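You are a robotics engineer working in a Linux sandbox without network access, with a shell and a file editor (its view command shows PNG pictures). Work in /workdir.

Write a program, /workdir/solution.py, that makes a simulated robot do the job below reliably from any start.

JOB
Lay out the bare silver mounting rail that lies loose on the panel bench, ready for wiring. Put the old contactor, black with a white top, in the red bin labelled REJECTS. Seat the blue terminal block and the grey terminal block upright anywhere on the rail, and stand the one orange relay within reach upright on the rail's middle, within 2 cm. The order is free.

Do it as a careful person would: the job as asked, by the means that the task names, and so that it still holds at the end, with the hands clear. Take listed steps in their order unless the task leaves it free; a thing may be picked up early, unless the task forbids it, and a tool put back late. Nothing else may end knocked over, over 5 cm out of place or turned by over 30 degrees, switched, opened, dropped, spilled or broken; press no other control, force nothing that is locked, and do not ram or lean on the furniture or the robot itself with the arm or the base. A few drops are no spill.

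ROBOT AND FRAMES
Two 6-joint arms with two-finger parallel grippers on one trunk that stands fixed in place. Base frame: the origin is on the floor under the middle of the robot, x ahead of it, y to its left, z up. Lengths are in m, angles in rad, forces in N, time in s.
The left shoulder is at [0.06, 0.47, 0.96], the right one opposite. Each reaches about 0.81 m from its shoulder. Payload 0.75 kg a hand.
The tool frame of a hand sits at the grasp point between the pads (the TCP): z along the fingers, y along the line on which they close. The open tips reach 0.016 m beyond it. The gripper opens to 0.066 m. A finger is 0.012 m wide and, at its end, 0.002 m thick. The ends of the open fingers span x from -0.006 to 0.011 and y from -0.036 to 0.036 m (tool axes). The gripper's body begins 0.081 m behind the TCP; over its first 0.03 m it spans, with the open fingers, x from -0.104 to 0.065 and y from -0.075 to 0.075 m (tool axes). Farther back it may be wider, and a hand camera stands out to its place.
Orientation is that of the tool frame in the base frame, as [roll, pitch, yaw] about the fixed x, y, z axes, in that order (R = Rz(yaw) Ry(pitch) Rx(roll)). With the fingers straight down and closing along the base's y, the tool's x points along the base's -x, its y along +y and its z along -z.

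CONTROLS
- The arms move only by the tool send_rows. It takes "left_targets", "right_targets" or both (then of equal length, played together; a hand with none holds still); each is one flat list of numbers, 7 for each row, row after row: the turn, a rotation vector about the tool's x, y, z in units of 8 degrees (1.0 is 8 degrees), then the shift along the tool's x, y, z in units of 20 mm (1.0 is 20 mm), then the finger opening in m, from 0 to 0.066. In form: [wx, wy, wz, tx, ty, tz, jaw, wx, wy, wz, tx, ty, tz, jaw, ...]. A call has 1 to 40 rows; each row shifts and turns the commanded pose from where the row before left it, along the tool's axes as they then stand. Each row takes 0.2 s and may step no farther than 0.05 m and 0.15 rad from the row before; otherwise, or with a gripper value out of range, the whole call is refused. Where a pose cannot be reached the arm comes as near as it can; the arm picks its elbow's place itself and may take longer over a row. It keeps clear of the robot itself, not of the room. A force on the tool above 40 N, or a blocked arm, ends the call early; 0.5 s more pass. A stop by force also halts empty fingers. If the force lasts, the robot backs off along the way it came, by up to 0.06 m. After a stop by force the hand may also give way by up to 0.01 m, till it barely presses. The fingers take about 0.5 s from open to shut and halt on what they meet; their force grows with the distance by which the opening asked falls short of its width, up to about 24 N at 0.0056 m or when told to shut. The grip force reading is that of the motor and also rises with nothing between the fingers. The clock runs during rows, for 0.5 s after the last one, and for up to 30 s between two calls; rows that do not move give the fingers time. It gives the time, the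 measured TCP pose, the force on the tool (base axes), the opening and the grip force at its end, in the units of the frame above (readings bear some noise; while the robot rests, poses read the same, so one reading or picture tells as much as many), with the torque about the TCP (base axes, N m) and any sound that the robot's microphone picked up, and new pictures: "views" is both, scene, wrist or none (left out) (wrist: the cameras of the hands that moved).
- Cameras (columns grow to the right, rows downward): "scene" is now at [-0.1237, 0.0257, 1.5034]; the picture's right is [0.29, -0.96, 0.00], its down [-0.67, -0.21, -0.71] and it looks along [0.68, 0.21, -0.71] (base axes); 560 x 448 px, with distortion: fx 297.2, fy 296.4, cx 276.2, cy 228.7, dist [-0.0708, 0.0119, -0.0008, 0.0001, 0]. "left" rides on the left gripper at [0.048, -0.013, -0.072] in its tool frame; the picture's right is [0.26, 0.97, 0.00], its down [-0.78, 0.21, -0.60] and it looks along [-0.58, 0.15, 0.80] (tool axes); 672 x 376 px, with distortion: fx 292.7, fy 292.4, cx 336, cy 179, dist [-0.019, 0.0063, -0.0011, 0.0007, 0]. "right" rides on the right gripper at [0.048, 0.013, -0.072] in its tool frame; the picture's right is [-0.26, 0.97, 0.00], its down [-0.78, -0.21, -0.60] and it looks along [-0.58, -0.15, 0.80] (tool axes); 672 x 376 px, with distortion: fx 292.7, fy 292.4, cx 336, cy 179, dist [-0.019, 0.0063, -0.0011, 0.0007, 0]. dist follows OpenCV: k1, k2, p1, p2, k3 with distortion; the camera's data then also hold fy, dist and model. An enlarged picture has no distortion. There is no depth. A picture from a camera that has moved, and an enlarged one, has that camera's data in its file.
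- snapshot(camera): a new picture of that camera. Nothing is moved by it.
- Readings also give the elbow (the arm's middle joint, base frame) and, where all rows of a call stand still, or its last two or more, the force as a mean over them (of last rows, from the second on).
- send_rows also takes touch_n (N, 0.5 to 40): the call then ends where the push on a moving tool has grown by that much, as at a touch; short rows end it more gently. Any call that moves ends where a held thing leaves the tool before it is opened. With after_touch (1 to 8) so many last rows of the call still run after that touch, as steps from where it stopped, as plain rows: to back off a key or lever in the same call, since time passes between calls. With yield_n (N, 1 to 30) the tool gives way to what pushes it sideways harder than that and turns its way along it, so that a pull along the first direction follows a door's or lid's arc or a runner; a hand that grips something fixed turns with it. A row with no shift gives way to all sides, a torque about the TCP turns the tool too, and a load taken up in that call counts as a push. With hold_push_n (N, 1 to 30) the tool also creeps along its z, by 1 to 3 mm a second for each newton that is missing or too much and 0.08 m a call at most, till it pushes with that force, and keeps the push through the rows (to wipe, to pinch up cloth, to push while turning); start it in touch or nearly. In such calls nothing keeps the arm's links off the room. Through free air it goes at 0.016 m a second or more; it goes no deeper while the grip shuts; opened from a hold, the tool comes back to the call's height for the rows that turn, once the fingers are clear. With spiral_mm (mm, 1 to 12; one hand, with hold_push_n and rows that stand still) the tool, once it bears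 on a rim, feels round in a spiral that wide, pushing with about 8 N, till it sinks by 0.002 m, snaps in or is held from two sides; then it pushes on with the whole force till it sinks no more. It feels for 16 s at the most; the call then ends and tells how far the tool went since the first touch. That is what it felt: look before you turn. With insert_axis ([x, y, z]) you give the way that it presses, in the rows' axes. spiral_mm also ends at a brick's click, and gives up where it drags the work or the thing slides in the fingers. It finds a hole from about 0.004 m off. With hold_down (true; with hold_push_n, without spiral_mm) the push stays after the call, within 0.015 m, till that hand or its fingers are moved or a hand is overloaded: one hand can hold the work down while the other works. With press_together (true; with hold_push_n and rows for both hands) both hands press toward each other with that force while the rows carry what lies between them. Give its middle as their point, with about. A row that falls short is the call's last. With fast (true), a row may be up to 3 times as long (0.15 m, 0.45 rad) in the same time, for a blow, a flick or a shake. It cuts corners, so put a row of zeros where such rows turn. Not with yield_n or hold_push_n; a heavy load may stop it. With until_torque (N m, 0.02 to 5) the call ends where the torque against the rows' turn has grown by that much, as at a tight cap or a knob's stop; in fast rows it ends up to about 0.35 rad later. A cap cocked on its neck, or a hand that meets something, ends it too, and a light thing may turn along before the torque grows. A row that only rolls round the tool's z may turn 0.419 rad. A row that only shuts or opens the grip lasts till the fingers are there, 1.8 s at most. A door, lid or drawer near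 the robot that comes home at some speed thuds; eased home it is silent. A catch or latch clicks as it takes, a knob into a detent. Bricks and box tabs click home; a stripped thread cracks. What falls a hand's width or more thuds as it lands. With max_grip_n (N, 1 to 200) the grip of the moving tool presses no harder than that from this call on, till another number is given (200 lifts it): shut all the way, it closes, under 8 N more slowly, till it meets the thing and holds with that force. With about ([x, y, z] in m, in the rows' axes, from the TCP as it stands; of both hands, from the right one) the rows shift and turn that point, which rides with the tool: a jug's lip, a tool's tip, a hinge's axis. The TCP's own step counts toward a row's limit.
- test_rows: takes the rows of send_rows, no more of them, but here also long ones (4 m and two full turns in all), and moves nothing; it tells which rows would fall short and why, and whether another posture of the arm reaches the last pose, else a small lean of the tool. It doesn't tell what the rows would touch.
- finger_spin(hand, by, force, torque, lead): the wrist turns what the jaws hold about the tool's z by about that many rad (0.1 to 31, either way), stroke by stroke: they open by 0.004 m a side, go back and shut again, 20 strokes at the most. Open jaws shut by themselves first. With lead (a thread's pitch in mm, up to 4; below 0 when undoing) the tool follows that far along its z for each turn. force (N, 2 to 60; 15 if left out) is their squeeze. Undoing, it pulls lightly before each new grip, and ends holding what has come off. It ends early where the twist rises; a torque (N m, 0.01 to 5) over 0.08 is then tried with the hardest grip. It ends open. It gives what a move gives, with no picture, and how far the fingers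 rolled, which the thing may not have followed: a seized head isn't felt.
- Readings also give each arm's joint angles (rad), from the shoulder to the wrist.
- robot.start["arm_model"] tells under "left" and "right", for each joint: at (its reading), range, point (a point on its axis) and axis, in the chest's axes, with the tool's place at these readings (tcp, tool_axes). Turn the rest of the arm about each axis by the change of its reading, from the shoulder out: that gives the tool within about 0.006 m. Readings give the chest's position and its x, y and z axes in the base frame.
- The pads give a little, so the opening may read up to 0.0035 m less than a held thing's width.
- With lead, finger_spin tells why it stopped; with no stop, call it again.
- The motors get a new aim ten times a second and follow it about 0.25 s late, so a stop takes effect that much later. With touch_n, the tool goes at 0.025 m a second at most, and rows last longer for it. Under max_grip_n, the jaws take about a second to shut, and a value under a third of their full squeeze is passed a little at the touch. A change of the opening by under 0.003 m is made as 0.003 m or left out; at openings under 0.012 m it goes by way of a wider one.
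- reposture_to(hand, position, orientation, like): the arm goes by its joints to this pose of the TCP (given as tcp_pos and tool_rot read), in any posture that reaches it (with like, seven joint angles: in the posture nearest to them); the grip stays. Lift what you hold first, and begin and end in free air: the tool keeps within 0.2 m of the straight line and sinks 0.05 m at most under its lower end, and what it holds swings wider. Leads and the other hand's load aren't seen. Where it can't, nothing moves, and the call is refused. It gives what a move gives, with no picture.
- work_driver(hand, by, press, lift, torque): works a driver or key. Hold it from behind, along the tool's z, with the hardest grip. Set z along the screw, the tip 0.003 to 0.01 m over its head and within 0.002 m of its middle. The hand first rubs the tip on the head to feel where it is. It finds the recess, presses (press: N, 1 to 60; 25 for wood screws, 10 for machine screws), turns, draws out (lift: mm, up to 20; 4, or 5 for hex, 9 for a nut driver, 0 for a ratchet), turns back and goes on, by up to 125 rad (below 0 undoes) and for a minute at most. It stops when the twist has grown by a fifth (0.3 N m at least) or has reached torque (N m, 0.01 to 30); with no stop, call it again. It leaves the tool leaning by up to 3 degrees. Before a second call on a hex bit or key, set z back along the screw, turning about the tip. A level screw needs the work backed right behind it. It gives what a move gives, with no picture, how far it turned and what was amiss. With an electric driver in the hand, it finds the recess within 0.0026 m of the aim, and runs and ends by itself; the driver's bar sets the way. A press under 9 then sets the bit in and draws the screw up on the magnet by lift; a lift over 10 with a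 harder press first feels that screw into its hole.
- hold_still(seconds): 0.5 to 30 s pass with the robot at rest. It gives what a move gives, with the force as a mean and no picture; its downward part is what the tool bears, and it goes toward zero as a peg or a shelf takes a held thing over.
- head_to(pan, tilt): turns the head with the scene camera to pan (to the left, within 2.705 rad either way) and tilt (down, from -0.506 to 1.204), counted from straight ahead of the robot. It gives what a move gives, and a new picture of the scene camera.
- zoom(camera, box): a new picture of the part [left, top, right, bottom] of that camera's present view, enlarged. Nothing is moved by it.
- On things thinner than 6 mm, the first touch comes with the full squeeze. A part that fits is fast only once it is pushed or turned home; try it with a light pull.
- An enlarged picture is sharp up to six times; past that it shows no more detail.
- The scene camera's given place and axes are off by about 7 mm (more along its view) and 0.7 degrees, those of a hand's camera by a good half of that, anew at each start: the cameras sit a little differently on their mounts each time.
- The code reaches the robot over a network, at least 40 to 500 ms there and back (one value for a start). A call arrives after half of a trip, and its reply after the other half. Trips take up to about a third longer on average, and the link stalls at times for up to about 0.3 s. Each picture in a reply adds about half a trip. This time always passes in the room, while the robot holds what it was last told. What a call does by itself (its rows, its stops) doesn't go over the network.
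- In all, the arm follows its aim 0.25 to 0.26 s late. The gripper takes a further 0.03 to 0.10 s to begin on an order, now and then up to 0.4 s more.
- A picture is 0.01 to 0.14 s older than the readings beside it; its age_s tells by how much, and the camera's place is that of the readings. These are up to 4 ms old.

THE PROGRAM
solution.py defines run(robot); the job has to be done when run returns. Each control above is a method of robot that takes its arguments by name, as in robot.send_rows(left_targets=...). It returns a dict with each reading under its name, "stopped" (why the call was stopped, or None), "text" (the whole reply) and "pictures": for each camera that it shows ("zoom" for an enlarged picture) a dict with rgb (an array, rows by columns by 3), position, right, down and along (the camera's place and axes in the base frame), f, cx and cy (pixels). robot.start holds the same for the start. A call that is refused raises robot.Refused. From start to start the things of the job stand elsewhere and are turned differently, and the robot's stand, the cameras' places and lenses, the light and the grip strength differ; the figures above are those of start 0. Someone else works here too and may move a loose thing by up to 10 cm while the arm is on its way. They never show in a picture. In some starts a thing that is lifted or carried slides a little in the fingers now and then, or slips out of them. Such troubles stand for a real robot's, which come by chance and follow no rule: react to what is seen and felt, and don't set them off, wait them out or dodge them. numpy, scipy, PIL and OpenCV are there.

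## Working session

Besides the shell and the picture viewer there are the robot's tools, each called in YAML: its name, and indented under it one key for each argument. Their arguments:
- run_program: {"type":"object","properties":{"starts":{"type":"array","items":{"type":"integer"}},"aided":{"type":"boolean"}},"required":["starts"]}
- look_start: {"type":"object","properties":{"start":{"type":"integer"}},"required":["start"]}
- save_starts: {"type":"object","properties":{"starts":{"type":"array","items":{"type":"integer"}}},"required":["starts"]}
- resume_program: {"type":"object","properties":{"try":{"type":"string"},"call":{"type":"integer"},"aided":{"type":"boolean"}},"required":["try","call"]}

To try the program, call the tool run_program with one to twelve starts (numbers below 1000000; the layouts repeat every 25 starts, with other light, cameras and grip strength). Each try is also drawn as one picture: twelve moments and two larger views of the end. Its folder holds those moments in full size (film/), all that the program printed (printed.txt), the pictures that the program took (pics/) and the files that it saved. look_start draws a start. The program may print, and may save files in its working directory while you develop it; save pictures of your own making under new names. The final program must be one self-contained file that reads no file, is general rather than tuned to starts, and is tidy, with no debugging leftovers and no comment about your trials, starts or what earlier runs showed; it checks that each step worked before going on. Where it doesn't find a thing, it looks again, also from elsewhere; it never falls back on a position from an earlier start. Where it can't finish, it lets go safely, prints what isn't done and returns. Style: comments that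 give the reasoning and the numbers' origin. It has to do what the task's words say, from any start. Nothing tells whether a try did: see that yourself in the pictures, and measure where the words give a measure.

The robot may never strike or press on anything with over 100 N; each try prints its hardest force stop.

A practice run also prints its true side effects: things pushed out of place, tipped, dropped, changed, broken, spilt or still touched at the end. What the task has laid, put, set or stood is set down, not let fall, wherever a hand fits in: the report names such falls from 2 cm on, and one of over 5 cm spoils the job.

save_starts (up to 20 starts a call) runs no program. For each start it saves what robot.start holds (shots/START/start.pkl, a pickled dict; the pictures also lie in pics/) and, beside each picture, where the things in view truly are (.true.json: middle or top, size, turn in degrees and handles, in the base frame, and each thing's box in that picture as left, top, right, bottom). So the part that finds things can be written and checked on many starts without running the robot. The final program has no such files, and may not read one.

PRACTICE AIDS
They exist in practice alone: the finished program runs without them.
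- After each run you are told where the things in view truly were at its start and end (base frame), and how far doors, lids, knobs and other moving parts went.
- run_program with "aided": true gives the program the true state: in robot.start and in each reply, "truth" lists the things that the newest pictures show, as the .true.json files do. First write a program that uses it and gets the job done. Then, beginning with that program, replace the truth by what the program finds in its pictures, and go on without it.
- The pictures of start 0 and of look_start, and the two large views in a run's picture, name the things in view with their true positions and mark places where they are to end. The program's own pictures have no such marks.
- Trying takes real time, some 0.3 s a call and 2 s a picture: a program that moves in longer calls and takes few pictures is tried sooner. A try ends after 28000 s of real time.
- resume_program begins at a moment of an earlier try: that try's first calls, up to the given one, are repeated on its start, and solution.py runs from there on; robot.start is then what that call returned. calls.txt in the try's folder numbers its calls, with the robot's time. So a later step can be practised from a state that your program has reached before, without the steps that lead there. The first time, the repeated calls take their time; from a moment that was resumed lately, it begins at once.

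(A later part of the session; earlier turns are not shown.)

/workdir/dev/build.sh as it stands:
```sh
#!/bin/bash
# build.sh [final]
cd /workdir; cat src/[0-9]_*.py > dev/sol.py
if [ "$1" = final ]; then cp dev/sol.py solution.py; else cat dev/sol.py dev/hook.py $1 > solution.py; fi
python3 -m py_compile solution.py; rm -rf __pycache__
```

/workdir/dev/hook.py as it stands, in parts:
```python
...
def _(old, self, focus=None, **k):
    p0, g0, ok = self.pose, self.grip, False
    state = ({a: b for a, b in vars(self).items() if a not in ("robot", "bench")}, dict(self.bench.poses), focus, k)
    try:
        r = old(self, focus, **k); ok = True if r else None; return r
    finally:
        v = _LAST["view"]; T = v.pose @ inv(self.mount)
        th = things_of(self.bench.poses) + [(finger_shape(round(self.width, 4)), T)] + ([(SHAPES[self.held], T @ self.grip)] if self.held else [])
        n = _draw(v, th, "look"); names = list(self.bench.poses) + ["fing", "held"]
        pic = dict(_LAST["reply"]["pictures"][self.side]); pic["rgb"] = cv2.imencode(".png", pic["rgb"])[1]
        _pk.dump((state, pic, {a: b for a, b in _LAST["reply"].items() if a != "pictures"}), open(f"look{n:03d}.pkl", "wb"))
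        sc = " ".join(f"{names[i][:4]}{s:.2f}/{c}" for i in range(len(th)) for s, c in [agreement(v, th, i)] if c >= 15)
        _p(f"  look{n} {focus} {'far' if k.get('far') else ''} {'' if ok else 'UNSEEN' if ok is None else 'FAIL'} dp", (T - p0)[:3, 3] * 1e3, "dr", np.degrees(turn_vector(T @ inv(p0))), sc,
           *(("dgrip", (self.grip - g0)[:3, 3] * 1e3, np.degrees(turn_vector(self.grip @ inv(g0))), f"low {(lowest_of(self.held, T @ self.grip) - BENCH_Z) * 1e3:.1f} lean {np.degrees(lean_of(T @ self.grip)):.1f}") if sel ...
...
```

```bash
cd /workdir; cat src/4_hand.py
```

```text
# ---------------------------------------------------------------- arms and hands

UPPER_ARM, FOREARM, WRIST_TO_TCP = 0.306, 0.300, 0.2       # from the robot's arm model
FULL_REACH = 0.597       # shoulder to wrist, just short of a straight elbow
EASY_REACH = 0.57        # not exceeded on the way; beyond it the force reading grows fast (see stairs)
MOST_BEND = 2.1          # of the wrist, whose end is at 2.2
OPEN = 0.066
NARROWEST_HOLD = 0.009   # fingers that read less hold nothing: the thinnest part is 16 mm
CARRY_STEP, FREE_STEP, FINE_STEP = 0.02, 0.03, 0.008        # longest shift in one row
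HIGH = 1.08              # at this height the hand passes over everything, however it leans
FEWEST_POINTS = 14       # of outline (one every 4 pixels), for a thing to serve as a landmark
TRAVEL_GAP = 0.035       # kept from all things on the way; more than the map's and arms' errors

# The soft joints stick: each moves only while its command leads it by enough. For the arm's swing,
# shoulder and elbow, these are first guesses of the leads at which they move backward and forward;
# every move measures them anew. The shoulder bears most, and its band spans 30 mm at the tool.
BREAKAWAY = np.array([[-0.003, -0.045, -0.014], [0.003, -0.002, 0.004]])
WIDEST_BAND = np.array([0.014, 0.07, 0.026])
MOST_LEAD = np.array([0.04, 0.11, 0.05])
TAKE_UP = np.array([0.006, 0.014, 0.008])       # change of lead in one row; fits the row's 0.05 m
SAG = {"contactor": np.array([[0, 0.02, 0.008], [0, 0.008, 0.004]])}    # shift under its 4 N; the rest are light
ELBOW_SHARE = 0.35       # of the shoulder's lift; an elbow that goes along by less drifts off its lifting edge
MOST_STOPS = 12          # in one move; a stretched, loaded shoulder breaks loose at about every other go
STRETCHED = 1.05         # elbow angle (wrist 0.525 m out) below which friction alone may read over 30 N


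class Slipped(Exception):
    """The held thing has left the fingers, so there is no use in trying the step again."""


def persistent(move):
    """For moves through free air. Friction alone may stop them (see Hand.stairs): they are taken up again."""
    @wraps(move)
    def again(*args):
        for _ in range(MOST_STOPS):
            try:
                return move(*args)
            except Trouble as trouble:
                print(f"Going on, though {trouble}.")
        return move(*args)
    return again


def skin(xs, ys, zs):
    """Points on the surface of a box, at most 18 mm apart."""
    grid = np.array(box(*(np.linspace(low, high, int((high - low) / 0.018) + 2) for low, high in (xs, ys, zs))))
    return grid[((grid == grid.min(0)) | (grid == grid.max(0))).any(1)]


# The gripper in the tool frame, from the given spans and from pictures of it: housing, side bracket,
# wrist, and the camera (wide enough for either hand's).
HAND_BODY = np.concatenate([
    skin(both(0.025), both(0.08), (-0.11, -0.075)),
    skin((-0.115, -0.06), both(0.025), (-0.145, -0.095)),
    skin((-0.06, 0.025), both(0.03), (-0.17, -0.12)),
    skin((0.042, 0.066), both(0.025), (-0.092, -0.068))])


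def hand_gaps(tools, opening, obstacles):
    """For a stack of tool poses, the least room about the fingers and about the gripper's body."""
    fingers = carry(tools, np.concatenate([
        np.linspace(*solid.reshape(2, -1, 3)[:, :4], 3).reshape(-1, 3) for solid in finger_shape(opening).solids]))
    body = carry(tools, HAND_BODY)
    # Height is known best, so fingertips may come closer to the bench than to a thing. The body's
    # points are sparse and its size is less sure, hence its 8 mm of allowance.
    return (np.minimum(obstacles.gap(fingers), 3 * (fingers[..., 2] - BENCH_Z - 0.0015)).min(1),
            np.minimum(obstacles.gap(body), body[..., 2] - BENCH_Z).min(1) - 0.008)


def backed(tools, distance):
    """Tool poses drawn back along the fingers."""
    return tools @ pose_of((0, 0, -distance))


def along(path, places):
    """Poses at fractional indices of a path."""
    index = np.minimum(places.astype(int), len(path) - 2)
    hops, shares = inv(path[index]) @ path[index + 1], (places - index)[:, None]
    hops[:, :3, :3], hops[:, :3, 3] = turn(shares * turn_vector(hops)), shares * hops[:, :3, 3]
    return path[index] @ hops


def spread(lengths, shares):
    """The fractional indices at which a path with hops of these lengths has run these shares."""
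    marks = np.concatenate([[0], np.cumsum(lengths + 1e-9)])
    return np.interp(shares * marks[-1], marks, np.arange(len(marks)))


def paced(path, step):
    """Poses a row apart along a path, from its start on, setting off and arriving gently."""
    hops = inv(path[:-1]) @ path[1:]
    # A turn of 0.11 rad counts as one step, which keeps within the 0.15 rad allowed.
    lengths = np.maximum(norm(hops[:, :3, 3], axis=1) / step, norm(turn_vector(hops), axis=1) / 0.11)
    count = int(lengths.sum()) + 3
    speeds = np.minimum(np.minimum(np.arange(count + 1), count + 1 - np.arange(count + 1)) / 3, 1)
    return along(path, spread(lengths, np.cumsum(speeds) / speeds.sum()))


class Hand:
    """One arm. Its poses are those of the real hand in the bench's map, not the readings."""

    def __init__(self, robot, side, bench):
        self.robot, self.side, self.bench = robot, side, bench
        self.shoulder = SHOULDERS[side]
        sign = np.sign(self.shoulder[1])
        # Parked, the arm is out of the scene camera's way; the gate leads there round the shoulder.
        self.gate = pose_of((0.38, 0.47 * sign, 1.14), FINGERS_DOWN)
        self.parking = pose_of((0.2, 0.77 * sign, 1.14), tool_axes(65 * DEG * sign, 0))
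        self.error = np.eye(4)       # from reading to map, in axes that turn with the arm
        self.opening = OPEN
        self.held = None             # name of the thing in the fingers
        self.grip = None             # its pose in the tool frame
        self.breakaway = BREAKAWAY.copy()
        self.note(robot.start)
        self.view = View(robot.start["pictures"][side])          # the newest picture
        self.mount = inv(self.reading) @ self.view.pose
        self.anchor()

    def note(self, reply):
        self.reading = pose_of(reply[f"{self.side}_tcp_pos"],
                               Rotation.from_euler("xyz", reply[f"{self.side}_tool_rot"]).as_matrix())
        self.width = reply[f"{self.side}_width"]
        self.joints = reply[f"{self.side}_joint angles"]

    # ------------------------------------------------------------ readings, map and reach

    def arm_frames(self, tools):
        """Frames at the TCP whose x points away from the shoulder; the arm's sag is steady in them."""
        outward = np.arctan2(tools[..., 1, 3] - self.shoulder[1], tools[..., 0, 3] - self.shoulder[0])
        frames = tools.copy()
        frames[..., :3, :3] = turn(outward[..., None] * UP)
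        return frames

    @property
    def pose(self):
        frame = self.arm_frames(self.reading)
        return frame @ self.error @ inv(frame) @ self.reading

    def readings_for(self, tools):
        """The inverse of pose. The frames depend on the answer, so it takes a few rounds."""
        readings = tools
        for _ in range(3):
            frames = self.arm_frames(readings)
            readings = frames @ inv(self.error) @ inv(frames) @ tools
        return readings

    def wrist_of(self, tools):
        """From the shoulder to the wrist, as the readings will have it."""
        return backed(self.readings_for(tools), WRIST_TO_TCP)[..., :3, 3] - self.shoulder

    def within_reach(self, tools, reach=FULL_REACH):
        """The poses, each drawn level toward the shoulder as far as it takes to reach it."""
        wrist = self.wrist_of(tools)
        most = np.sqrt(np.maximum(np.minimum(reach, FULL_REACH) ** 2 - wrist[..., 2] ** 2, 0))[..., None]
        tools = tools.copy()
        tools[..., :2, 3] -= wrist[..., :2] * np.maximum(1 - most / norm(wrist[..., :2], axis=-1, keepdims=True), 0)
        return tools

    def raised(self, pose, height):
        """The pose at least this high. An arm that is stretched already swings up and stretches no more."""
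        return self.within_reach(shifted(pose, max(height - pose[2, 3], 0) * UP),
                                 max(norm(self.wrist_of(pose)), EASY_REACH))

    def arm_angles(self, readings):
        """Swing to the left, and downward pitch of shoulder and elbow, for poses as they are read."""
        x, y, z = np.moveaxis(backed(readings, WRIST_TO_TCP)[..., :3, 3] - self.shoulder, -1, 0)
        cosine = (x * x + y * y + z * z - UPPER_ARM ** 2 - FOREARM ** 2) / (2 * UPPER_ARM * FOREARM)
        elbow = np.arccos(np.clip(cosine, -1, 1))
        rise = np.arctan2(z, np.hypot(x, y)) + np.arctan2(FOREARM * np.sin(elbow), UPPER_ARM + FOREARM * np.cos(elbow))
        return np.stack([np.arctan2(y, x), -rise, elbow], -1)

    def forearm(self, swing, shoulder, elbow):
        """The frame at the wrist whose x lies along the forearm."""
        return (pose_of(self.shoulder, turn(swing * UP) @ turn((0, shoulder, 0)))
                @ pose_of((UPPER_ARM, 0, 0), turn((0, elbow, 0))) @ pose_of((FOREARM, 0, 0)))

    def wrist_angles(self, tools):
        """Roll, bend and spin of the wrist for a stack of poses."""
        readings = self.readings_for(tools)
        swing, shoulder, elbow = self.arm_angles(readings).T
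        forearms = Rotation.from_euler("ZY", np.column_stack([swing, shoulder + elbow]))
        return (forearms.inv() * Rotation.from_matrix(readings[:, :3, :3] @ turn((0, -np.pi / 2, 0)))).as_euler("XYX").T

    def wrist_allows(self, tools):
        """Whether each pose is short of the joints' ends (3.05 and 2.2 rad) and of a straight wrist."""
        roll, bend, spin = np.abs(self.wrist_angles(tools))
        return (roll < 2.2) & (bend > 0.2) & (bend < MOST_BEND) & (spin < 2.9)

    def glide(self, start, end):
        """Close poses from start to end, within reach and never through the wrist's dead angle.

        Where the wrist cannot swing the leaning hand round, the fingers point more nearly down midway.
        """
        ends = np.array([start, end])
        angles = Rotation.from_matrix(ends[:, :3, :3] @ FINGERS_DOWN).as_euler("ZYX") * (1, -1, 1)
        about = self.arm_angles(ends)[:, 0] - self.wrist_angles(ends)[2]
        angles[:, 0] = about + wrap(angles[:, 0] - about)
        count = int(max(norm((end - start)[:3, 3]) / 0.01, np.abs(angles[1] - angles[0]).max() / 0.05)) + 2
        midway = np.minimum(3 * (0.5 - np.abs(np.linspace(-0.5, 0.5, count))), 1)
        reach = np.maximum(np.linspace(*norm(self.wrist_of(ends), axis=1), count), EASY_REACH)
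        for easing in (0, 0.5, 1):
            eased = np.linspace(*angles, count) * (1 - easing * midway[:, None] * (0, 1, 1))
            path = self.within_reach(np.array([pose_of(place, tool_axes(*three)) for place, three in
                                               zip(np.linspace(*ends[:, :3, 3], count), eased)]), reach)
            if self.wrist_allows(path).all() or not self.wrist_allows(ends).all():
                break
        return path

    def stairs(self, path, rise):
        """Split a path of readings into legs that the stretched arm can follow.

        When shoulder and elbow move in opposite senses, their friction adds up in the force reading,
        and a nearly straight arm magnifies it past the 40 N at which moves stop. So there they take
        turns, the one that lifts going first: the hand strays upward only, by about rise. A lifting
        shoulder takes the elbow along by its share.
        """
        angles = self.arm_angles(path)
        _, shoulder, elbow = np.diff(angles, axis=0).T
        elbow = elbow - ELBOW_SHARE * np.minimum(shoulder, 0)
        stretched = np.flatnonzero(np.minimum(angles[:-1, 2], angles[1:, 2]) < STRETCHED)
        if np.abs(elbow * (shoulder * elbow < 0))[stretched].sum() < 0.005:
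            return [path]
        first, last = stretched[0], stretched[-1] + 1
        lifts = (FOREARM * np.maximum(np.abs(elbow), 2 * np.abs(shoulder)))[first:last]
        landings = first + spread(lifts, np.linspace(0, 1, int(lifts.sum() / rise) + 2))
        legs, half = [path[:first + 1]], max(last - first, 4)
        for stair in zip(landings, landings[1:]):
            piece = along(path, np.linspace(*stair, 2 * half + 1))
            angles = self.arm_angles(piece)
            change = angles[-1, 1:] - angles[0, 1:]
            up = np.minimum(change, min(change[0], 0) * np.array([1, ELBOW_SHARE]))
            rising, sinking = np.clip(np.linspace(0, 2, len(piece))[:, None] - np.array([[[0]], [[1]]]), 0, 1)
            angles[:, 1:] = angles[0, 1:] + rising * up + sinking * (change - up)
            piece[:, :3, 3] = [self.forearm(*three)[:3, 3] for three in angles] + WRIST_TO_TCP * piece[:, :3, 2]
            legs += [piece[:half + 1], piece[half:]]
        return [leg for leg in legs + [path[last:]] if len(leg) > 1]

    def led(self, reading, lead):
        """The pose with swing, shoulder and elbow turned on by lead, and the wrist kept off its end."""
        angles = self.arm_angles(reading)
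        hand = inv(self.forearm(*angles)) @ reading
        excess = max(np.arccos(np.clip(hand[0, 2], -1, 1)) - MOST_BEND, 0)
        eased = pose_of(axes=turn(excess / np.sin(MOST_BEND + excess) * np.cross(hand[:3, 2], (1, 0, 0))))
        return self.forearm(*angles + lead) @ eased @ hand

    @property
    def lead(self):
        return wrap(self.arm_angles(self.command) - self.arm_angles(self.reading))

    # ------------------------------------------------------------ moving

    def anchor(self):
        """Rows count from the commanded pose, which no reading tells. So command one that holds the arm still."""
        self.command = self.led(self.reading, self.breakaway.mean(0))
        try:
            self.note(self.robot.reposture_to(
                hand=self.side, position=self.command[:3, 3].tolist(), like=list(self.joints),
                orientation=Rotation.from_matrix(self.command[:3, :3]).as_euler("xyz").tolist()))
        except self.robot.Refused:
            self.command = self.reading        # off by the joints' give at most, which the moves learn

    def send(self, commands, **options):
        """Play commanded poses, one a row; returns the last reply."""
        for first in range(0, len(commands), 40):              # the most rows in a call
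            poses = np.array([self.command, *commands[first:first + 40]])
            hops = inv(poses[:-1]) @ poses[1:]
            rows = np.column_stack([turn_vector(hops) / (8 * DEG), hops[:, :3, 3] / 0.02, [self.opening] * len(hops)])
            try:
                reply = self.robot.send_rows(**{f"{self.side}_targets": rows.ravel().tolist()}, **options)
            except self.robot.Refused as refusal:
                raise Trouble(f"the {self.side} arm refused a move ({refusal})") from refusal
            self.note(reply)
            # A row out of reach ends the call too. The joints' give accounts for 0.07 m at the most.
< truncated lines 276-281 >
...f self.held and self.width < NARROWEST_HOLD:
                raise Slipped(f"the {self.held} slipped out")
            if cut_short:
                raise Trouble(f"the {self.side} arm {'was stopped' if reply['stopped'] else 'fell short'}")
        return reply

    def follow(self, legs, step, touching=False):
        """Go along legs of close readings, leading each joint by what it takes to move it its way."""
        lead = wanted = self.lead
        wrist_lead = inv(self.led(self.reading, lead)) @ self.command       # small, and simply kept
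        commands, joints = [], np.arange(3)
        last_ways, turned_at = np.zeros(3), np.full(3, np.inf)
        for leg in legs:
            poses = paced(leg, step)
            angles = self.arm_angles(poses)
            for index, pose in enumerate(poses):
                ahead = angles[index:] - angles[index]
                ahead[np.abs(ahead) < 0.0015] = 0              # under a millimetre is no reason to reverse
                ways = np.sign(ahead[(ahead != 0).argmax(0), joints])
                wanted = np.where(ways, self.breakaway[(ways > 0).astype(int), joints], wanted)
                idle, busy = (2, 1) if abs(ahead[:, 1]).max() > abs(ahead[:, 2]).max() else (1, 2)
                if angles[index, 2] < STRETCHED and (ways[1] != ways[2] or (busy == 1 and ways[1] < 0)):
                    # The joint that waits leans the same way as the other, which makes the force read
                    # least. The shoulder stays within its band. Beside a lifting shoulder, which bears
                    # most, the elbow is led past its band's unsure edge: by 3 mm at the hand, twice that loaded.
                    ways[idle] = 0
                    wanted[idle] = np.interp(ways[busy] * idle / 2, (-1, 1), self.breakaway[:, idle])
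                    wanted[2] -= (0.02 if self.held in SAG else 0.01) * (ways[1] < 0)
                turned_at = np.where(ways * last_ways < 0, angles[index], turned_at)
                last_ways = np.where(ways, ways, last_ways)
                while True:
                    change = np.clip(wanted - lead, -TAKE_UP, TAKE_UP)
                    # The elbow crosses its narrow band at once, so it waits for the shoulder to get half way.
                    short_of_half = np.sign(change[1]) * (self.breakaway[:, 1].mean() - lead[1] - change[1]) > 0.004
                    if angles[index, 2] < STRETCHED and change[1] * change[2] > 1e-9 and short_of_half:
                        change[2] = 0
                    lead = lead + change
                    commands.append(self.led(pose, lead) @ wrist_lead)
                    # At a leg's ends the hand waits for the whole take-up.
                    if 0 < index < len(poses) - 1 or np.allclose(lead, wanted):
                        break
        reply = self.send(commands)
        if not touching:
            self.learn(last_ways, self.lead - lead, np.abs(angles[-1] - turned_at))
        return reply

    def learn(self, ways, misses, runs):
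        """Correct the breakaway leads by what each joint missed its last run by."""
        # After a short last run, a joint may be ahead merely because it trailed in the run before.
        for joint in np.flatnonzero((ways != 0) & (ways * misses > -runs)):
            edges, way = self.breakaway[:, joint], int(ways[joint] > 0)
            edges[way] += misses[joint]
            edges[1 - way] = edges[way] - ways[joint] * np.clip(edges[1] - edges[0], 0, WIDEST_BAND[joint])
        self.breakaway = np.clip(self.breakaway, -MOST_LEAD, MOST_LEAD)

    def go(self, *poses, step=None, touching=False):
        step = step or (CARRY_STEP if self.held else FREE_STEP)
        stops = [self.pose, *poses]
        paths = [self.readings_for(self.glide(a, b)) for a, b in zip(stops, stops[1:])
                 if a is stops[0] or not np.allclose(a, b)]
        paths[0][0] = self.reading
        # Each stair has the shoulder break loose anew, so they are small only for close work.
        rise = 0.1 if step > FINE_STEP or self.held in SAG else 1.5 * step
        return self.follow([leg for path in paths for leg in self.stairs(path, rise)], step, touching)

    def is_at(self, pose, slack):
        """Whether the hand is within slack (along the base's x, y, z) and 2 degrees of a pose."""
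        return norm((self.pose - pose)[:3, 3] / slack) < 1 and angle_between(self.pose, pose) < 2 * DEG

    @persistent
    def home_in(self, pose, slack):
        """Go to a pose and make up for what the soft joints miss it by: 2 mm a move, at best."""
        for _ in range(4):
            if self.is_at(pose, slack):
                break
            # Once the wrist is right, it is left alone.
            right = angle_between(self.pose, pose) < 1.5 * DEG
            self.go(pose_of(pose[:3, 3], self.pose[:3, :3]) if right else pose, step=FINE_STEP)

    def gaps(self, tools, obstacles):
        """The least room about the hand and what it holds, for a stack of poses."""
        gaps = np.minimum(*hand_gaps(tools, round(self.width, 3), obstacles))
        if self.held:
            load = carry(tools @ self.grip, SHAPES[self.held].frame)
            gaps = np.minimum(gaps, np.minimum(obstacles.gap(load), load[..., 2] - BENCH_Z).min(1))
        return gaps

    def lifted_clear(self, pose, gap):
        """The pose, raised till there is this much room about the hand."""
        poses = np.array([self.raised(pose, pose[2, 3] + rise) for rise in np.arange(0, 0.2, 0.005)])
        return poses[np.argmax(np.minimum(self.gaps(poses, self.bench.obstacles()), gap))]

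    @persistent
    def travel(self, pose):
        """Up, across and down to a pose, no higher than it takes to keep clear."""
        obstacles, start = self.bench.obstacles(), self.pose
        ends = np.array([start, pose])
        end_gaps = self.gaps(ends, obstacles)
        for height in np.linspace(min(ends[:, 2, 3].min(), HIGH), HIGH + 0.05, 25):
            over = [self.raised(end, height) for end in ends]
            across = self.glide(*over)
            # Near either end the room may shrink to what there is at that end.
            wanted = end_gaps + 0.4 * norm(across[:, None, :2, 3] - ends[:, :2, 3], axis=2) - 0.003
            if (self.gaps(across, obstacles) >= np.minimum(wanted.min(1), TRAVEL_GAP)).all():
                break
        self.go(*over, pose)

    @persistent
    def withdraw(self):
        """Back out along the fingers and upward, till the readings show that it has happened."""
        start = self.pose
        for _ in range(3):
            self.go(shifted(backed(start, 0.01 if self.held else 0.035), 0.02 * UP), step=FINE_STEP)
            if (self.pose - start)[2, 3] > 0.016:
                break

    def is_parked(self):
        return norm((self.reading - self.parking)[:3, 3]) < 0.08

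    def come_out(self, pose):
        """Travel to a pose over the bench; from the parking place, by the gate and from above."""
        try:
            if self.is_parked():
                return self.go(self.gate, self.raised(pose, HIGH), pose)
        except Trouble as trouble:
            print(f"Going on, though {trouble}.")
        return self.travel(pose)

    @persistent
    def park(self):
        if not self.is_parked():
            start = self.pose
            by_gate = [self.gate] if abs(start[1, 3]) < 0.55 or start[2, 3] < HIGH else []
            self.go(self.raised(start, HIGH), *by_gate, self.parking)

    def hold(self, name, grip=None):
        """Note what is in the fingers from now on (None for nothing)."""
        self.breakaway = self.breakaway + SAG.get(self.held, 0) - SAG.get(name, 0)
        self.held, self.grip = name, grip

    @persistent
    def set_fingers(self, opening):
        self.opening = opening
        self.send([self.command] * 4)

    # ------------------------------------------------------------ seeing

    def picture(self):
        """A new picture of the hand camera, with the camera's pose in the tool frame."""
        self.view = View(self.send([self.command], views="wrist")["pictures"][self.side], close=True)
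        self.view.pose = self.mount
        return self.view

    def calibrate(self):
        """The camera sits some millimetres off its given place: find it by the open fingers."""
        view = self.picture()
        fingers = [(finger_shape(round(self.width, 4)), np.eye(4))]
        fit(view, fingers, {"camera": free_play(0.004, 0.001)}, (30, 20, 10, 6, 3))
        if agreement(view, fingers, 0)[0] > LIKELY:
            self.mount = view.pose

    def find_grip(self, view):
        """Fit the held thing in the tool frame, since it may have slid; returns the agreement."""
        shape, to_tool = SHAPES[self.held], inv(self.pose)
        others = [(finger_shape(round(self.width, 4)), np.eye(4))]
        others += [(other, to_tool @ pose) for other, pose in things_of(self.bench.poses)]
        # Flat between the pads, it can shift along them and swing about their axis, but little else.
        play = np.array([0.006, 0.002, 0.006, 0.02, 0.15, 0.02])
        best = refine(view, self.held, self.grip, others, play, (14, 8, 5, 3, 3))
        unmoved = best[0]
        if unmoved < 0.88:
            # Try it swung, and nearer or farther; its shift across the picture is sought for each.
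            middle, axes = middle_of(self.held, self.grip) * (1, 0, 1), levelled(self.grip, (0, 1, 0))
            away, guesses = (middle - view.pose[:3, 3]) * (1, 0, 1), []
            for swing in np.arange(-45, 46, 9) * DEG:
                for share in (-0.1, 0, 0.1, 0.2):
                    guess = pose_of(middle + share * away, turn((0, swing, 0)) @ axes) @ pose_of(-shape.middle)
                    line = outline(view, [(shape, guess)] + others[:1], 0)
                    if line is not None:
                        guesses.append((*best_shift(view, line, 80, 4), guess))
            for shift, _, guess in sorted(guesses, key=lambda guess: -guess[1])[:6]:
                guess = fit(view, [(shape, guess)] + others, {0: play}, (), [0], shift=shift)[0][1]
                found = refine(view, self.held, guess, others, play, (16, 10, 6, 3, 3))
                if found[0] > max(best[0], unmoved + 0.08) and abs(middle_of(self.held, found[1])[1]) < 0.003:
                    best = found
        if best[0] > LIKELY - 0.1:
            self.grip = best[1]
        return best[0]

    def things_around(self, pose):
        """The mapped things, then the fingers and what they hold with the hand at a pose."""
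        things = things_of(self.bench.poses) + [(finger_shape(round(self.width, 4)), pose)]
        return things + ([(SHAPES[self.held], pose @ self.grip)] if self.held else [])

    def outlines_from(self, view, pose):
        """Set the view to the hand at a pose; returns the outlines of the mapped things that would show."""
        view.pose, things = pose @ self.mount, self.things_around(pose)
        lines = {name: outline(view, things, k) for k, name in enumerate(self.bench.poses)}
        return {name: line for name, line in lines.items() if line}

    def vantage(self, pose, name):
        """A clear pose from which a thing shows well: this one, else drawn in and aside to see past the load."""
        ways = [(0, 0, 0)] + [(-back, side * back, 0) for back in (0.04, 0.07, 0.1) for side in (1, -1)]
        best = (-1, None)
        for way in ways @ self.arm_frames(pose)[:3, :3].T:
            choice = self.lifted_clear(shifted(pose, way), 0.025)
            line = self.outlines_from(copy(self.view), choice).get(name)
            count = len(line.points) if line and self.wrist_allows(choice[None]).all() else 0
            best = max(best, (count, choice), key=lambda found: found[0])
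            if count >= 2 * FEWEST_POINTS:
                break
        return best[1]

    def look(self, focus=None, far=False, strict=False, least=LIKELY):
        """Find the hand in the map by its camera, chiefly by the focus; returns the view if that worked.

        From afar the estimate may be off by 40 mm and 6 degrees (the errors of the scene camera and
        of the arm together); after a first look, by a few millimetres. It is trouble if the focus is
        not where the map has it, or, when strict, any other thing near it. With no focus in view,
        the thing that shows best stands in for it.
        """
        view = self.picture()
        if self.held:
            self.find_grip(view)
        names, guess = list(self.bench.poses), self.pose
        first, lines = self.things_around(guess), self.outlines_from(view, guess)
        riding, pivot = range(len(names), len(first)), guess[:3, 3]
        counts = {name: len(line.points) for name, line in lines.items()}
        if max(counts.values(), default=0) < FEWEST_POINTS:
            return None
        chief = names.index(focus if counts.get(focus, 0) >= FEWEST_POINTS else max(counts, key=counts.get))
        depth = np.median(view.project(carry(first[chief][1], lines[names[chief]].points))[1])
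        radius = int(view.focal[0] * (0.045 if far else 0.015) / depth)
        shifts = [None]
        shifts.insert(0 if far else 1, best_shift(view, lines[names[chief]], radius, 2 + radius // 40)[0])
        camera_play = {"camera": free_play(0.012, 0.04) if far else free_play(0.004, 0.012)}
        play = {**camera_play, **{k: level_play(0.002, 0.03) for k in range(len(names))}}
        fits = []
        for shift in shifts:
            view.pose, things = guess @ self.mount, first
            if shift is not None:
                things = fit(view, things, camera_play, (12,), [chief], riding, pivot, shift)
            things = fit(view, things, play, (20, 12, 8, 5, 3, 3)[0 if far else 1:], None, riding, pivot)
            matches = {name: agreement(view, things, k) for k, name in enumerate(names)}
            scores = {name: score for name, (score, count) in matches.items()
                      if count >= (FEWEST_POINTS // 2 if name == names[chief] else 2 * FEWEST_POINTS)}
            fits.append((scores.get(names[chief], 0) + np.mean([*scores.values()] or [0]), scores, things, view.pose))
            if fits[-1][0] > 2 * SURE:
                break
        _, scores, things, view.pose = max(fits, key=lambda found: found[0])
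        if scores.get(names[chief], 0) < least:
            if names[chief] == focus:
                raise Trouble(f"the {focus} is not where it was")
            return None
        for name, score in scores.items():
            if strict and score < 0.3 and norm(self.bench.poses[name][:3, 3] - pivot) < 0.25:
                raise Trouble(f"the {name} is not where it was")
        frame = self.arm_frames(self.reading)
        self.error = inv(frame) @ view.pose @ inv(self.mount) @ inv(self.reading) @ frame
        self.bench.poses.update({name: things[names.index(name)][1] for name in scores if scores[name] > LIKELY})
        return view
```

```bash
cd /workdir; cat src/6_job.py
```

```text
# ---------------------------------------------------------------- the job

MOST_MOVES = 8           # of one thing, which takes one or two; the rest is for mishaps
HOVER = 0.012            # the last look before setting down is from this high
PRESS = 0.003            # aimed this far past a touch, the soft arm bears on it with about 1 N
OVER_ALL = 0.11          # above the bench: over the tallest thing, wherever that may have been put


class Job:
    def __init__(self, robot):
        self.bench = Bench(robot)
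        self.hands = [Hand(robot, side, self.bench) for side in SHOULDERS]
        self.failed = {name: [] for name in BASES}       # the tool poses of takes that went wrong
        self.moves_left = dict.fromkeys(BASES, MOST_MOVES)

    def planner(self, name, pose):
        return Planner(name, pose, self.bench, self.hands)

    def size_up(self, name, hand):
        """The first look at a thing; returns whether it shows.

        The scene camera can mistake how a small part lies. So where it matches poorly, it is sought
        afresh in the hand's picture, which is sharper and from another side.
        """
        strict = not self.failed[name]
        try:
            return hand.look(name, far=True, strict=strict, least=SURE)
        except Trouble:
            mapped = self.bench.poses.pop(name)
        try:
            view = hand.look(far=True)
            score, pose = self.bench.seek(view, name, mapped[:3, 3]) if view else (0, None)
        finally:
            self.bench.poses[name] = mapped
        if score > SURE and apart(name, pose, mapped) > 0.01:
            self.bench.poses[name], self.bench.seen_close = pose, name
            raise Trouble(f"the {name} is not as it seemed")
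        return hand.look(name, far=True, strict=strict)

    def take(self, name, hand, grasp):
        """Close in on a thing in three steps, looking after each, and grip it."""
        def target():
            tool = tool_at(self.bench.poses[name], grasp)
            if norm(hand.within_reach(tool) - tool) > 0.004:
                raise Trouble(f"the {name} is farther than it seemed")
            return tool

        hand.opening = opening_for(grasp)
        # Drawn back and toward the camera's side, the hand has the thing in the picture's middle.
        hand.come_out(hand.lifted_clear(target() @ pose_of((0.025, 0, -0.09)), 0.04))
        if not self.size_up(name, hand):
            raise Trouble(f"the {name} does not show in the hand's camera")
        hand.travel(backed(target(), 0.045))
        hand.look(name)
        hand.home_in(backed(target(), 0.03), 0.003)
        hand.look(name)
        for _ in range(3):
            hand.home_in(target(), 0.0025)
            hand.look(name)
            if hand.is_at(target(), 0.0035):
                break
        hand.set_fingers(0)
        # The pads give, so the opening reads up to 3.5 mm less than the width.
        if not -0.005 < hand.width - grasp.width < 0.003:
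            hand.set_fingers(opening_for(grasp))
            raise Trouble(f"the fingers did not close squarely on the {name}")
        hand.hold(name, inv(grasp.tool))
        del self.bench.poses[name]

    def set_down(self, hand, move, strict=False):
        """Bring the held thing over its goal, line it up by sight and lower it till it bears."""
        name, planned_grip = hand.held, hand.grip
        relative = inv(self.bench.poses[move.base]) @ move.goal if move.base else move.goal

        def target(height):
            goal = self.bench.poses[move.base] @ relative if move.base else relative
            if angle_between(hand.grip, planned_grip) > 8 * DEG and np.isinf(station_costs(
                    hand, name, goal[None], [Grasp(inv(hand.grip), hand.width)], self.bench.obstacles())).all():
                raise Trouble(f"the {name} has slid too far in the fingers")
            return shifted(goal @ inv(hand.grip), height * UP)

        far = target(0.05) if move.base == "bin" else backed(target(0), 0.05)
        hand.travel(hand.vantage(far, move.base))
        seen = hand.look(move.base, far=True, strict=strict)
        hand.travel(target(2 * HOVER))
        seen = hand.look(move.base, far=not seen) or seen
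        if move.base and not seen:
            raise Trouble(f"the {move.base} does not show in the hand's camera")
        # The relay is no wider than the rail, so 5 mm aside it would miss one of the flanges.
        aside = 0.003 if name == "relay" and move.base else 0.006
        slack = np.array([aside, aside, 0.006])
        for _ in range(4):
            hand.home_in(target(HOVER), 0.75 * slack)
            hand.look(move.base)
            if hand.is_at(target(HOVER), slack):
                self.lower(hand, target, move.base)
                if not move.base or abs(carry(inv(self.bench.poses[move.base]), (hand.pose @ hand.grip)[:3, 3])[1]
                                        - relative[1, 3]) < aside:
                    return
        raise Trouble(f"the {name} could not be lined up")

    def lower(self, hand, target, base):
        """Lower the held thing till it bears; target(height) is the tool's pose that much above.

        The joints' friction drowns so light a touch in the force reading. So the thing is down when
        the camera shows no gap, or when the hand twice fails to follow.
        """
        halts, gap = 0, HOVER
        for _ in range(10):
            aim = target(min(gap, 0) - PRESS * (1 + halts))
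            hand.go(aim, step=0.004, touching=True)
            halts = halts + 1 if (hand.pose - aim)[2, 3] > PRESS * (0.7 + halts) else 0
            seen = hand.look(base)
            gap = (hand.pose - target(0))[2, 3]
            if (seen and base and gap < 0.002) or halts == 2:
                break
        if base and gap > 0.006:
            raise Trouble(f"the {hand.held} does not go down")

    @persistent
    def step_back(self, hand, taken_at):
        """Carry the held thing high over where it was taken, and see what has changed on the bench."""
        ends = [hand.raised(end, BENCH_Z + OVER_ALL + end[2, 3] - lowest_of(hand.held, end @ hand.grip))
                for end in (hand.pose, taken_at)]
        hand.go(*ends)
        self.bench.glance()

    def put_back(self, hand, taken_at):
        """Lower the held thing where it was taken, with the hand as it was then: that the arm surely reaches."""
        def target(height):
            pose = taken_at @ hand.grip
            return shifted(taken_at, (self.bench.level_under(hand.held, pose) - lowest_of(hand.held, pose) + height) * UP)

        try:
            hand.travel(target(HOVER))
        except Trouble as trouble:
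            print(f"Lowering the {hand.held} right here, as {trouble}.")
            taken_at = hand.pose
        persistent(self.lower)(hand, target, None)

    def deliver(self, hand, origin):
        """Lift the gripped thing and set it down, planning anew after each trouble; failing that, put it back."""
        taken_at = hand.pose
        for attempt in range(5):
            try:
                if attempt:
                    self.step_back(hand, taken_at)
                else:
                    hand.withdraw()
                hand.find_grip(hand.picture())
                move = self.planner(hand.held, origin).in_hand(hand)
                if not move.hand:
                    break
                return self.set_down(hand, move, strict=not attempt)
            except Trouble as trouble:
                print(f"Trying again, as {trouble}.")
        self.put_back(hand, taken_at)

    def let_go(self, hand):
        """Open the fingers, and note where the thing should now be for the survey to check."""
        name, pose = hand.held, hand.pose @ hand.grip
        hand.hold(None)
        place = middle_of(name, pose)[:2]
        self.bench.poses[name] = resting(name, levelled(pose), *place, self.bench.level_under(name, pose))
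        hand.set_fingers(min(hand.width + FINGER_ROOM, OPEN))

    def move(self, name, move):
        hand, origin = move.hand, self.bench.poses[name]
        self.moves_left[name] -= 1
        try:
            self.take(name, hand, move.grasp)
            self.deliver(hand, origin)
        except (Trouble, Slipped) as trouble:
            print(f"Looking again, as {trouble}.")
            self.failed[name].append(tool_at(origin, move.grasp))
        if hand.held:
            self.let_go(hand)
        hand.withdraw()
        hand.park()

    def look_around(self):
        """Seek what the survey has missed: with the head turned aside, then with each hand from above."""
        bench = self.bench
        for aside in (0.4, -0.4, 0):
            bench.turn_head(bench.pan + aside)
            bench.update(bench.overview(), bench.missing(), least=SURE)
        for hand in self.hands:
            way = GRID[bench.top & IN_REACH].mean(0) - hand.shoulder
            place = (*(hand.shoulder + 0.4 * way / norm(way))[:2], HIGH)         # an easy reach
            for aside in np.array([-75, 0, 75]) * DEG:
                if bench.missing():
                    hand.come_out(pose_of(place, tool_axes(np.arctan2(way[1], way[0]) + aside, 0)))
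                    view = hand.look(far=True)
                    if view:
                        bench.update(view, bench.missing(), least=SURE)
            hand.park()

    def next_move(self):
        poses = self.bench.poses
        names = [name for name, base in BASES.items()
                 if name in poses and base in poses and self.moves_left[name] and not self.bench.is_done(name)]
        for name in best_order(names, self.bench, self.hands):
            move = self.planner(name, poses[name]).from_bench(self.failed[name])
            if move.hand:
                return name, move
        return None, None

    def do(self):
        for hand in self.hands:
            hand.park()
            hand.calibrate()
        self.bench.aim()
        while True:
            self.bench.survey()
            if self.bench.missing():
                self.look_around()
            name, move = self.next_move()
            if not name:
                break
            self.move(name, move)

    def report(self):
        undone = [name for name in BASES if not self.bench.is_done(name)]
        for name in self.bench.missing():
            print(f"The {name} was not found.")
        for name in undone:
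            print(f"Not done: the {name} is not {'in' if BASES[name] == 'bin' else 'on'} the {BASES[name]}.")
        if not undone:
            print("Done: the contactor is in the bin, and the relay and both blocks stand on the rail.")


def run(robot):
    job = Job(robot)
    try:
        job.do()
    except (Trouble, robot.Refused) as trouble:
        print(f"Giving up, as {trouble}.")
    job.report()
```

```bash
cd /workdir; sed -i 's/if a not in ("robot", "bench")}/if a not in ("robot", "bench", "view")}/' dev/hook.py; dev/build.sh; grep -c '"view")}' solution.py; df -h /workdir | tail -1; du -sh runs
```

```text
1
/dev/vda        252G  3.8G   78G   5% /
2.4G	runs
```

run_program:
  starts: [240,235]

```text
start 240: the program ran to its end; ended at 955 s after 268 calls; force stops 33, the hardest at 40 N; side effects: new contactor was dropped, not set down; contactor was let fall 14 cm into its place; picture: runs/025_start240/film.png
truly, at the start (base frame, m): contactor middle [0.608, -0.075, 0.9], turned -107.0 degrees; terminal block middle [0.44, 0.147, 0.882], turned 116.0 degrees; mounting rail middle [0.453, 0.018, 0.864], turned 155.0 degrees; terminal block middle [0.641, 0.12, 0.882], turned 88.0 degrees; relay middle [0.553, -0.139, 0.887], turned -53.0 degrees
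truly, at the end (base frame, m): contactor middle [0.79, 0.369, 0.903], turned -20.0 degrees; terminal block middle [0.388, 0.047, 0.889], turned 65.0 degrees; mounting rail middle [0.453, 0.018, 0.864], turned 155.0 degrees; terminal block middle [0.517, -0.01, 0.889], turned 66.0 degrees; relay middle [0.452, 0.02, 0.895], turned -25.0 degrees
truly, parts that move: top panel bench drawer slides from 0 (shut) to 540 (open) mm: 0 at the start, 0 to 0 on the way, 0 at the end; marker printer print button slides from 0 (shut) to 4 (open) mm: -0 at the start, -0 to -0 on the way, -0 at the end; second panel bench drawer slides from 0 (shut) to 540 (open) mm: 0 at the start, 0 to 0 on the way, 0 at the end; marker printer power switch turns from 0 (shut) to 50 (open) degrees: -0 at the start, -0 to -0 on the way, -0 at the end
Looking again, as the contactor is not as it seemed.
Going on, though the left arm was stopped.
Going on, though the left arm was stopped.
Going on, though the left arm was stopped.
Going on, though the left arm was stopped.
Going on, though the left arm was stopped.
Going on, though the left arm was stopped.
Going on, though the left arm was stopped.
Going on, though the left arm was stopped.
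Going on, though the left arm was stopped.
Going on, though the left arm was stopped.
Going on, though the left arm was stopped.
Going on, though the left arm was stopped.
Going on, though the left arm was stopped.
Going on, though the left arm was stopped.
Going on, though the left arm was stopped.
Going on, though the left arm was stopped.
Going on, though the left arm was stopped.
Going on, though the left arm was stopped.
Going on, though the left arm was stopped.
Going on, though the left arm was stopped.
Going on, though the left arm was stopped.
Going on, though the left arm was stopped.
Going on, though the left arm was stopped.
Going on, though the left arm was stopped.
Going on, though the left arm was stopped.
Going on, though the left arm was stopped.
Going on, though the left arm was stopped.
Going on, though the left arm was stopped.
Going on, though the left arm was stopped.
Going on, though the left arm was stopped.
Going on, though the left arm was stopped.
Going on, though the left arm was stopped.
Going on, though the left arm was stopped.
Looking again, as the contactor slipped out.
Done: the contactor is in the bin, and the relay and both blocks stand on the rail.

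start 235: the program ran to its end; ended at 2574 s after 698 calls; force stops 43, the hardest at 40 N; side effects: rail was pushed out of place; picture: runs/025_start235/film.png
truly, at the start (base frame, m): contactor middle [0.511, -0.144, 0.9], turned -153.0 degrees; terminal block middle [0.518, 0.204, 0.882], turned 97.0 degrees; mounting rail middle [0.41, -0.018, 0.864], turned -15.0 degrees; terminal block middle [0.62, 0.101, 0.882], turned 99.0 degrees; relay middle [0.536, -0.24, 0.887], turned 6.0 degrees
truly, at the end (base frame, m): contactor middle [0.515, -0.037, 0.898], turned 122.0 degrees; terminal block middle [0.3, 0.023, 0.889], turned 99.0 degrees; mounting rail middle [0.37, 0.036, 0.864], turned 10.0 degrees; terminal block middle [0.439, 0.044, 0.889], turned 99.0 degrees; relay middle [0.369, 0.037, 0.895], turned 99.0 degrees
truly, parts that move: top panel bench drawer slides from 0 (shut) to 540 (open) mm: 0 at the start, 0 to 0 on the way, 0 at the end; second panel bench drawer slides from 0 (shut) to 540 (open) mm: 0 at the start, 0 to 0 on the way, 0 at the end; marker printer print button slides from 0 (shut) to 4 (open) mm: -0 at the start, -0 to -0 on the way, -0 at the end; marker printer power switch turns from 0 (shut) to 50 (open) degrees: -0 at the start, -0 to -0 on the way, -0 at the end
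rm was stopped.
Going on, though the left arm was stopped.
Going on, though the left arm was stopped.
Going on, though the left arm was stopped.
Going on, though the left arm was stopped.
Going on, though the left arm was stopped.
Going on, though the left arm was stopped.
Trying again, as the left arm was stopped.
Going on, though the left arm was stopped.
Going on, though the left arm was stopped.
Going on, though the left arm was stopped.
Going on, though the left arm was stopped.
Going on, though the left arm was stopped.
Going on, though the left arm was stopped.
Going on, though the left arm was stopped.
Going on, though the left arm was stopped.
Going on, though the left arm was stopped.
Going on, though the left arm was stopped.
Going on, though the left arm was stopped.
Going on, though the left arm was stopped.
Trying again, as the left arm was stopped.
Going on, though the left arm was stopped.
Going on, though the left arm was stopped.
Going on, though the left arm was stopped.
Going on, though the left arm was stopped.
Going on, though the left arm was stopped.
Going on, though the left arm was stopped.
Going on, though the left arm was stopped.
Going on, though the left arm was stopped.
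Going on, though the left arm was stopped.
Going on, though the left arm was stopped.
Going on, though the left arm was stopped.
Going on, though the left arm was stopped.
Going on, though the left arm was stopped.
Going on, though the left arm was stopped.
Going on, though the left arm was stopped.
Going on, though the left arm was stopped.
Going on, though the left arm was stopped.
Going on, though the left arm was stopped.
Going on, though the left arm was stopped.
Going on, though the left arm was stopped.
Going on, though the left arm was stopped.
Trying again, as the left arm was stopped.
Looking again, as the contactor is not where it was.
Trying again, as the relay does not go down.
Trying again, as the relay does not go down.
Trying again, as the right arm was stopped.
Trying again, as the relay does not go down.
Going on, though the right arm was stopped.
Going on, though the right arm was stopped.
Going on, though the right arm was stopped.
Trying again, as the rail is not where it was.
Going on, though the right arm was stopped.
Looking again, as the relay slipped out.
Trying again, as the relay could not be lined up.
Trying again, as the relay has slid too far in the fingers.
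The contactor was not found.
Not done: the contactor is not in the bin.
```

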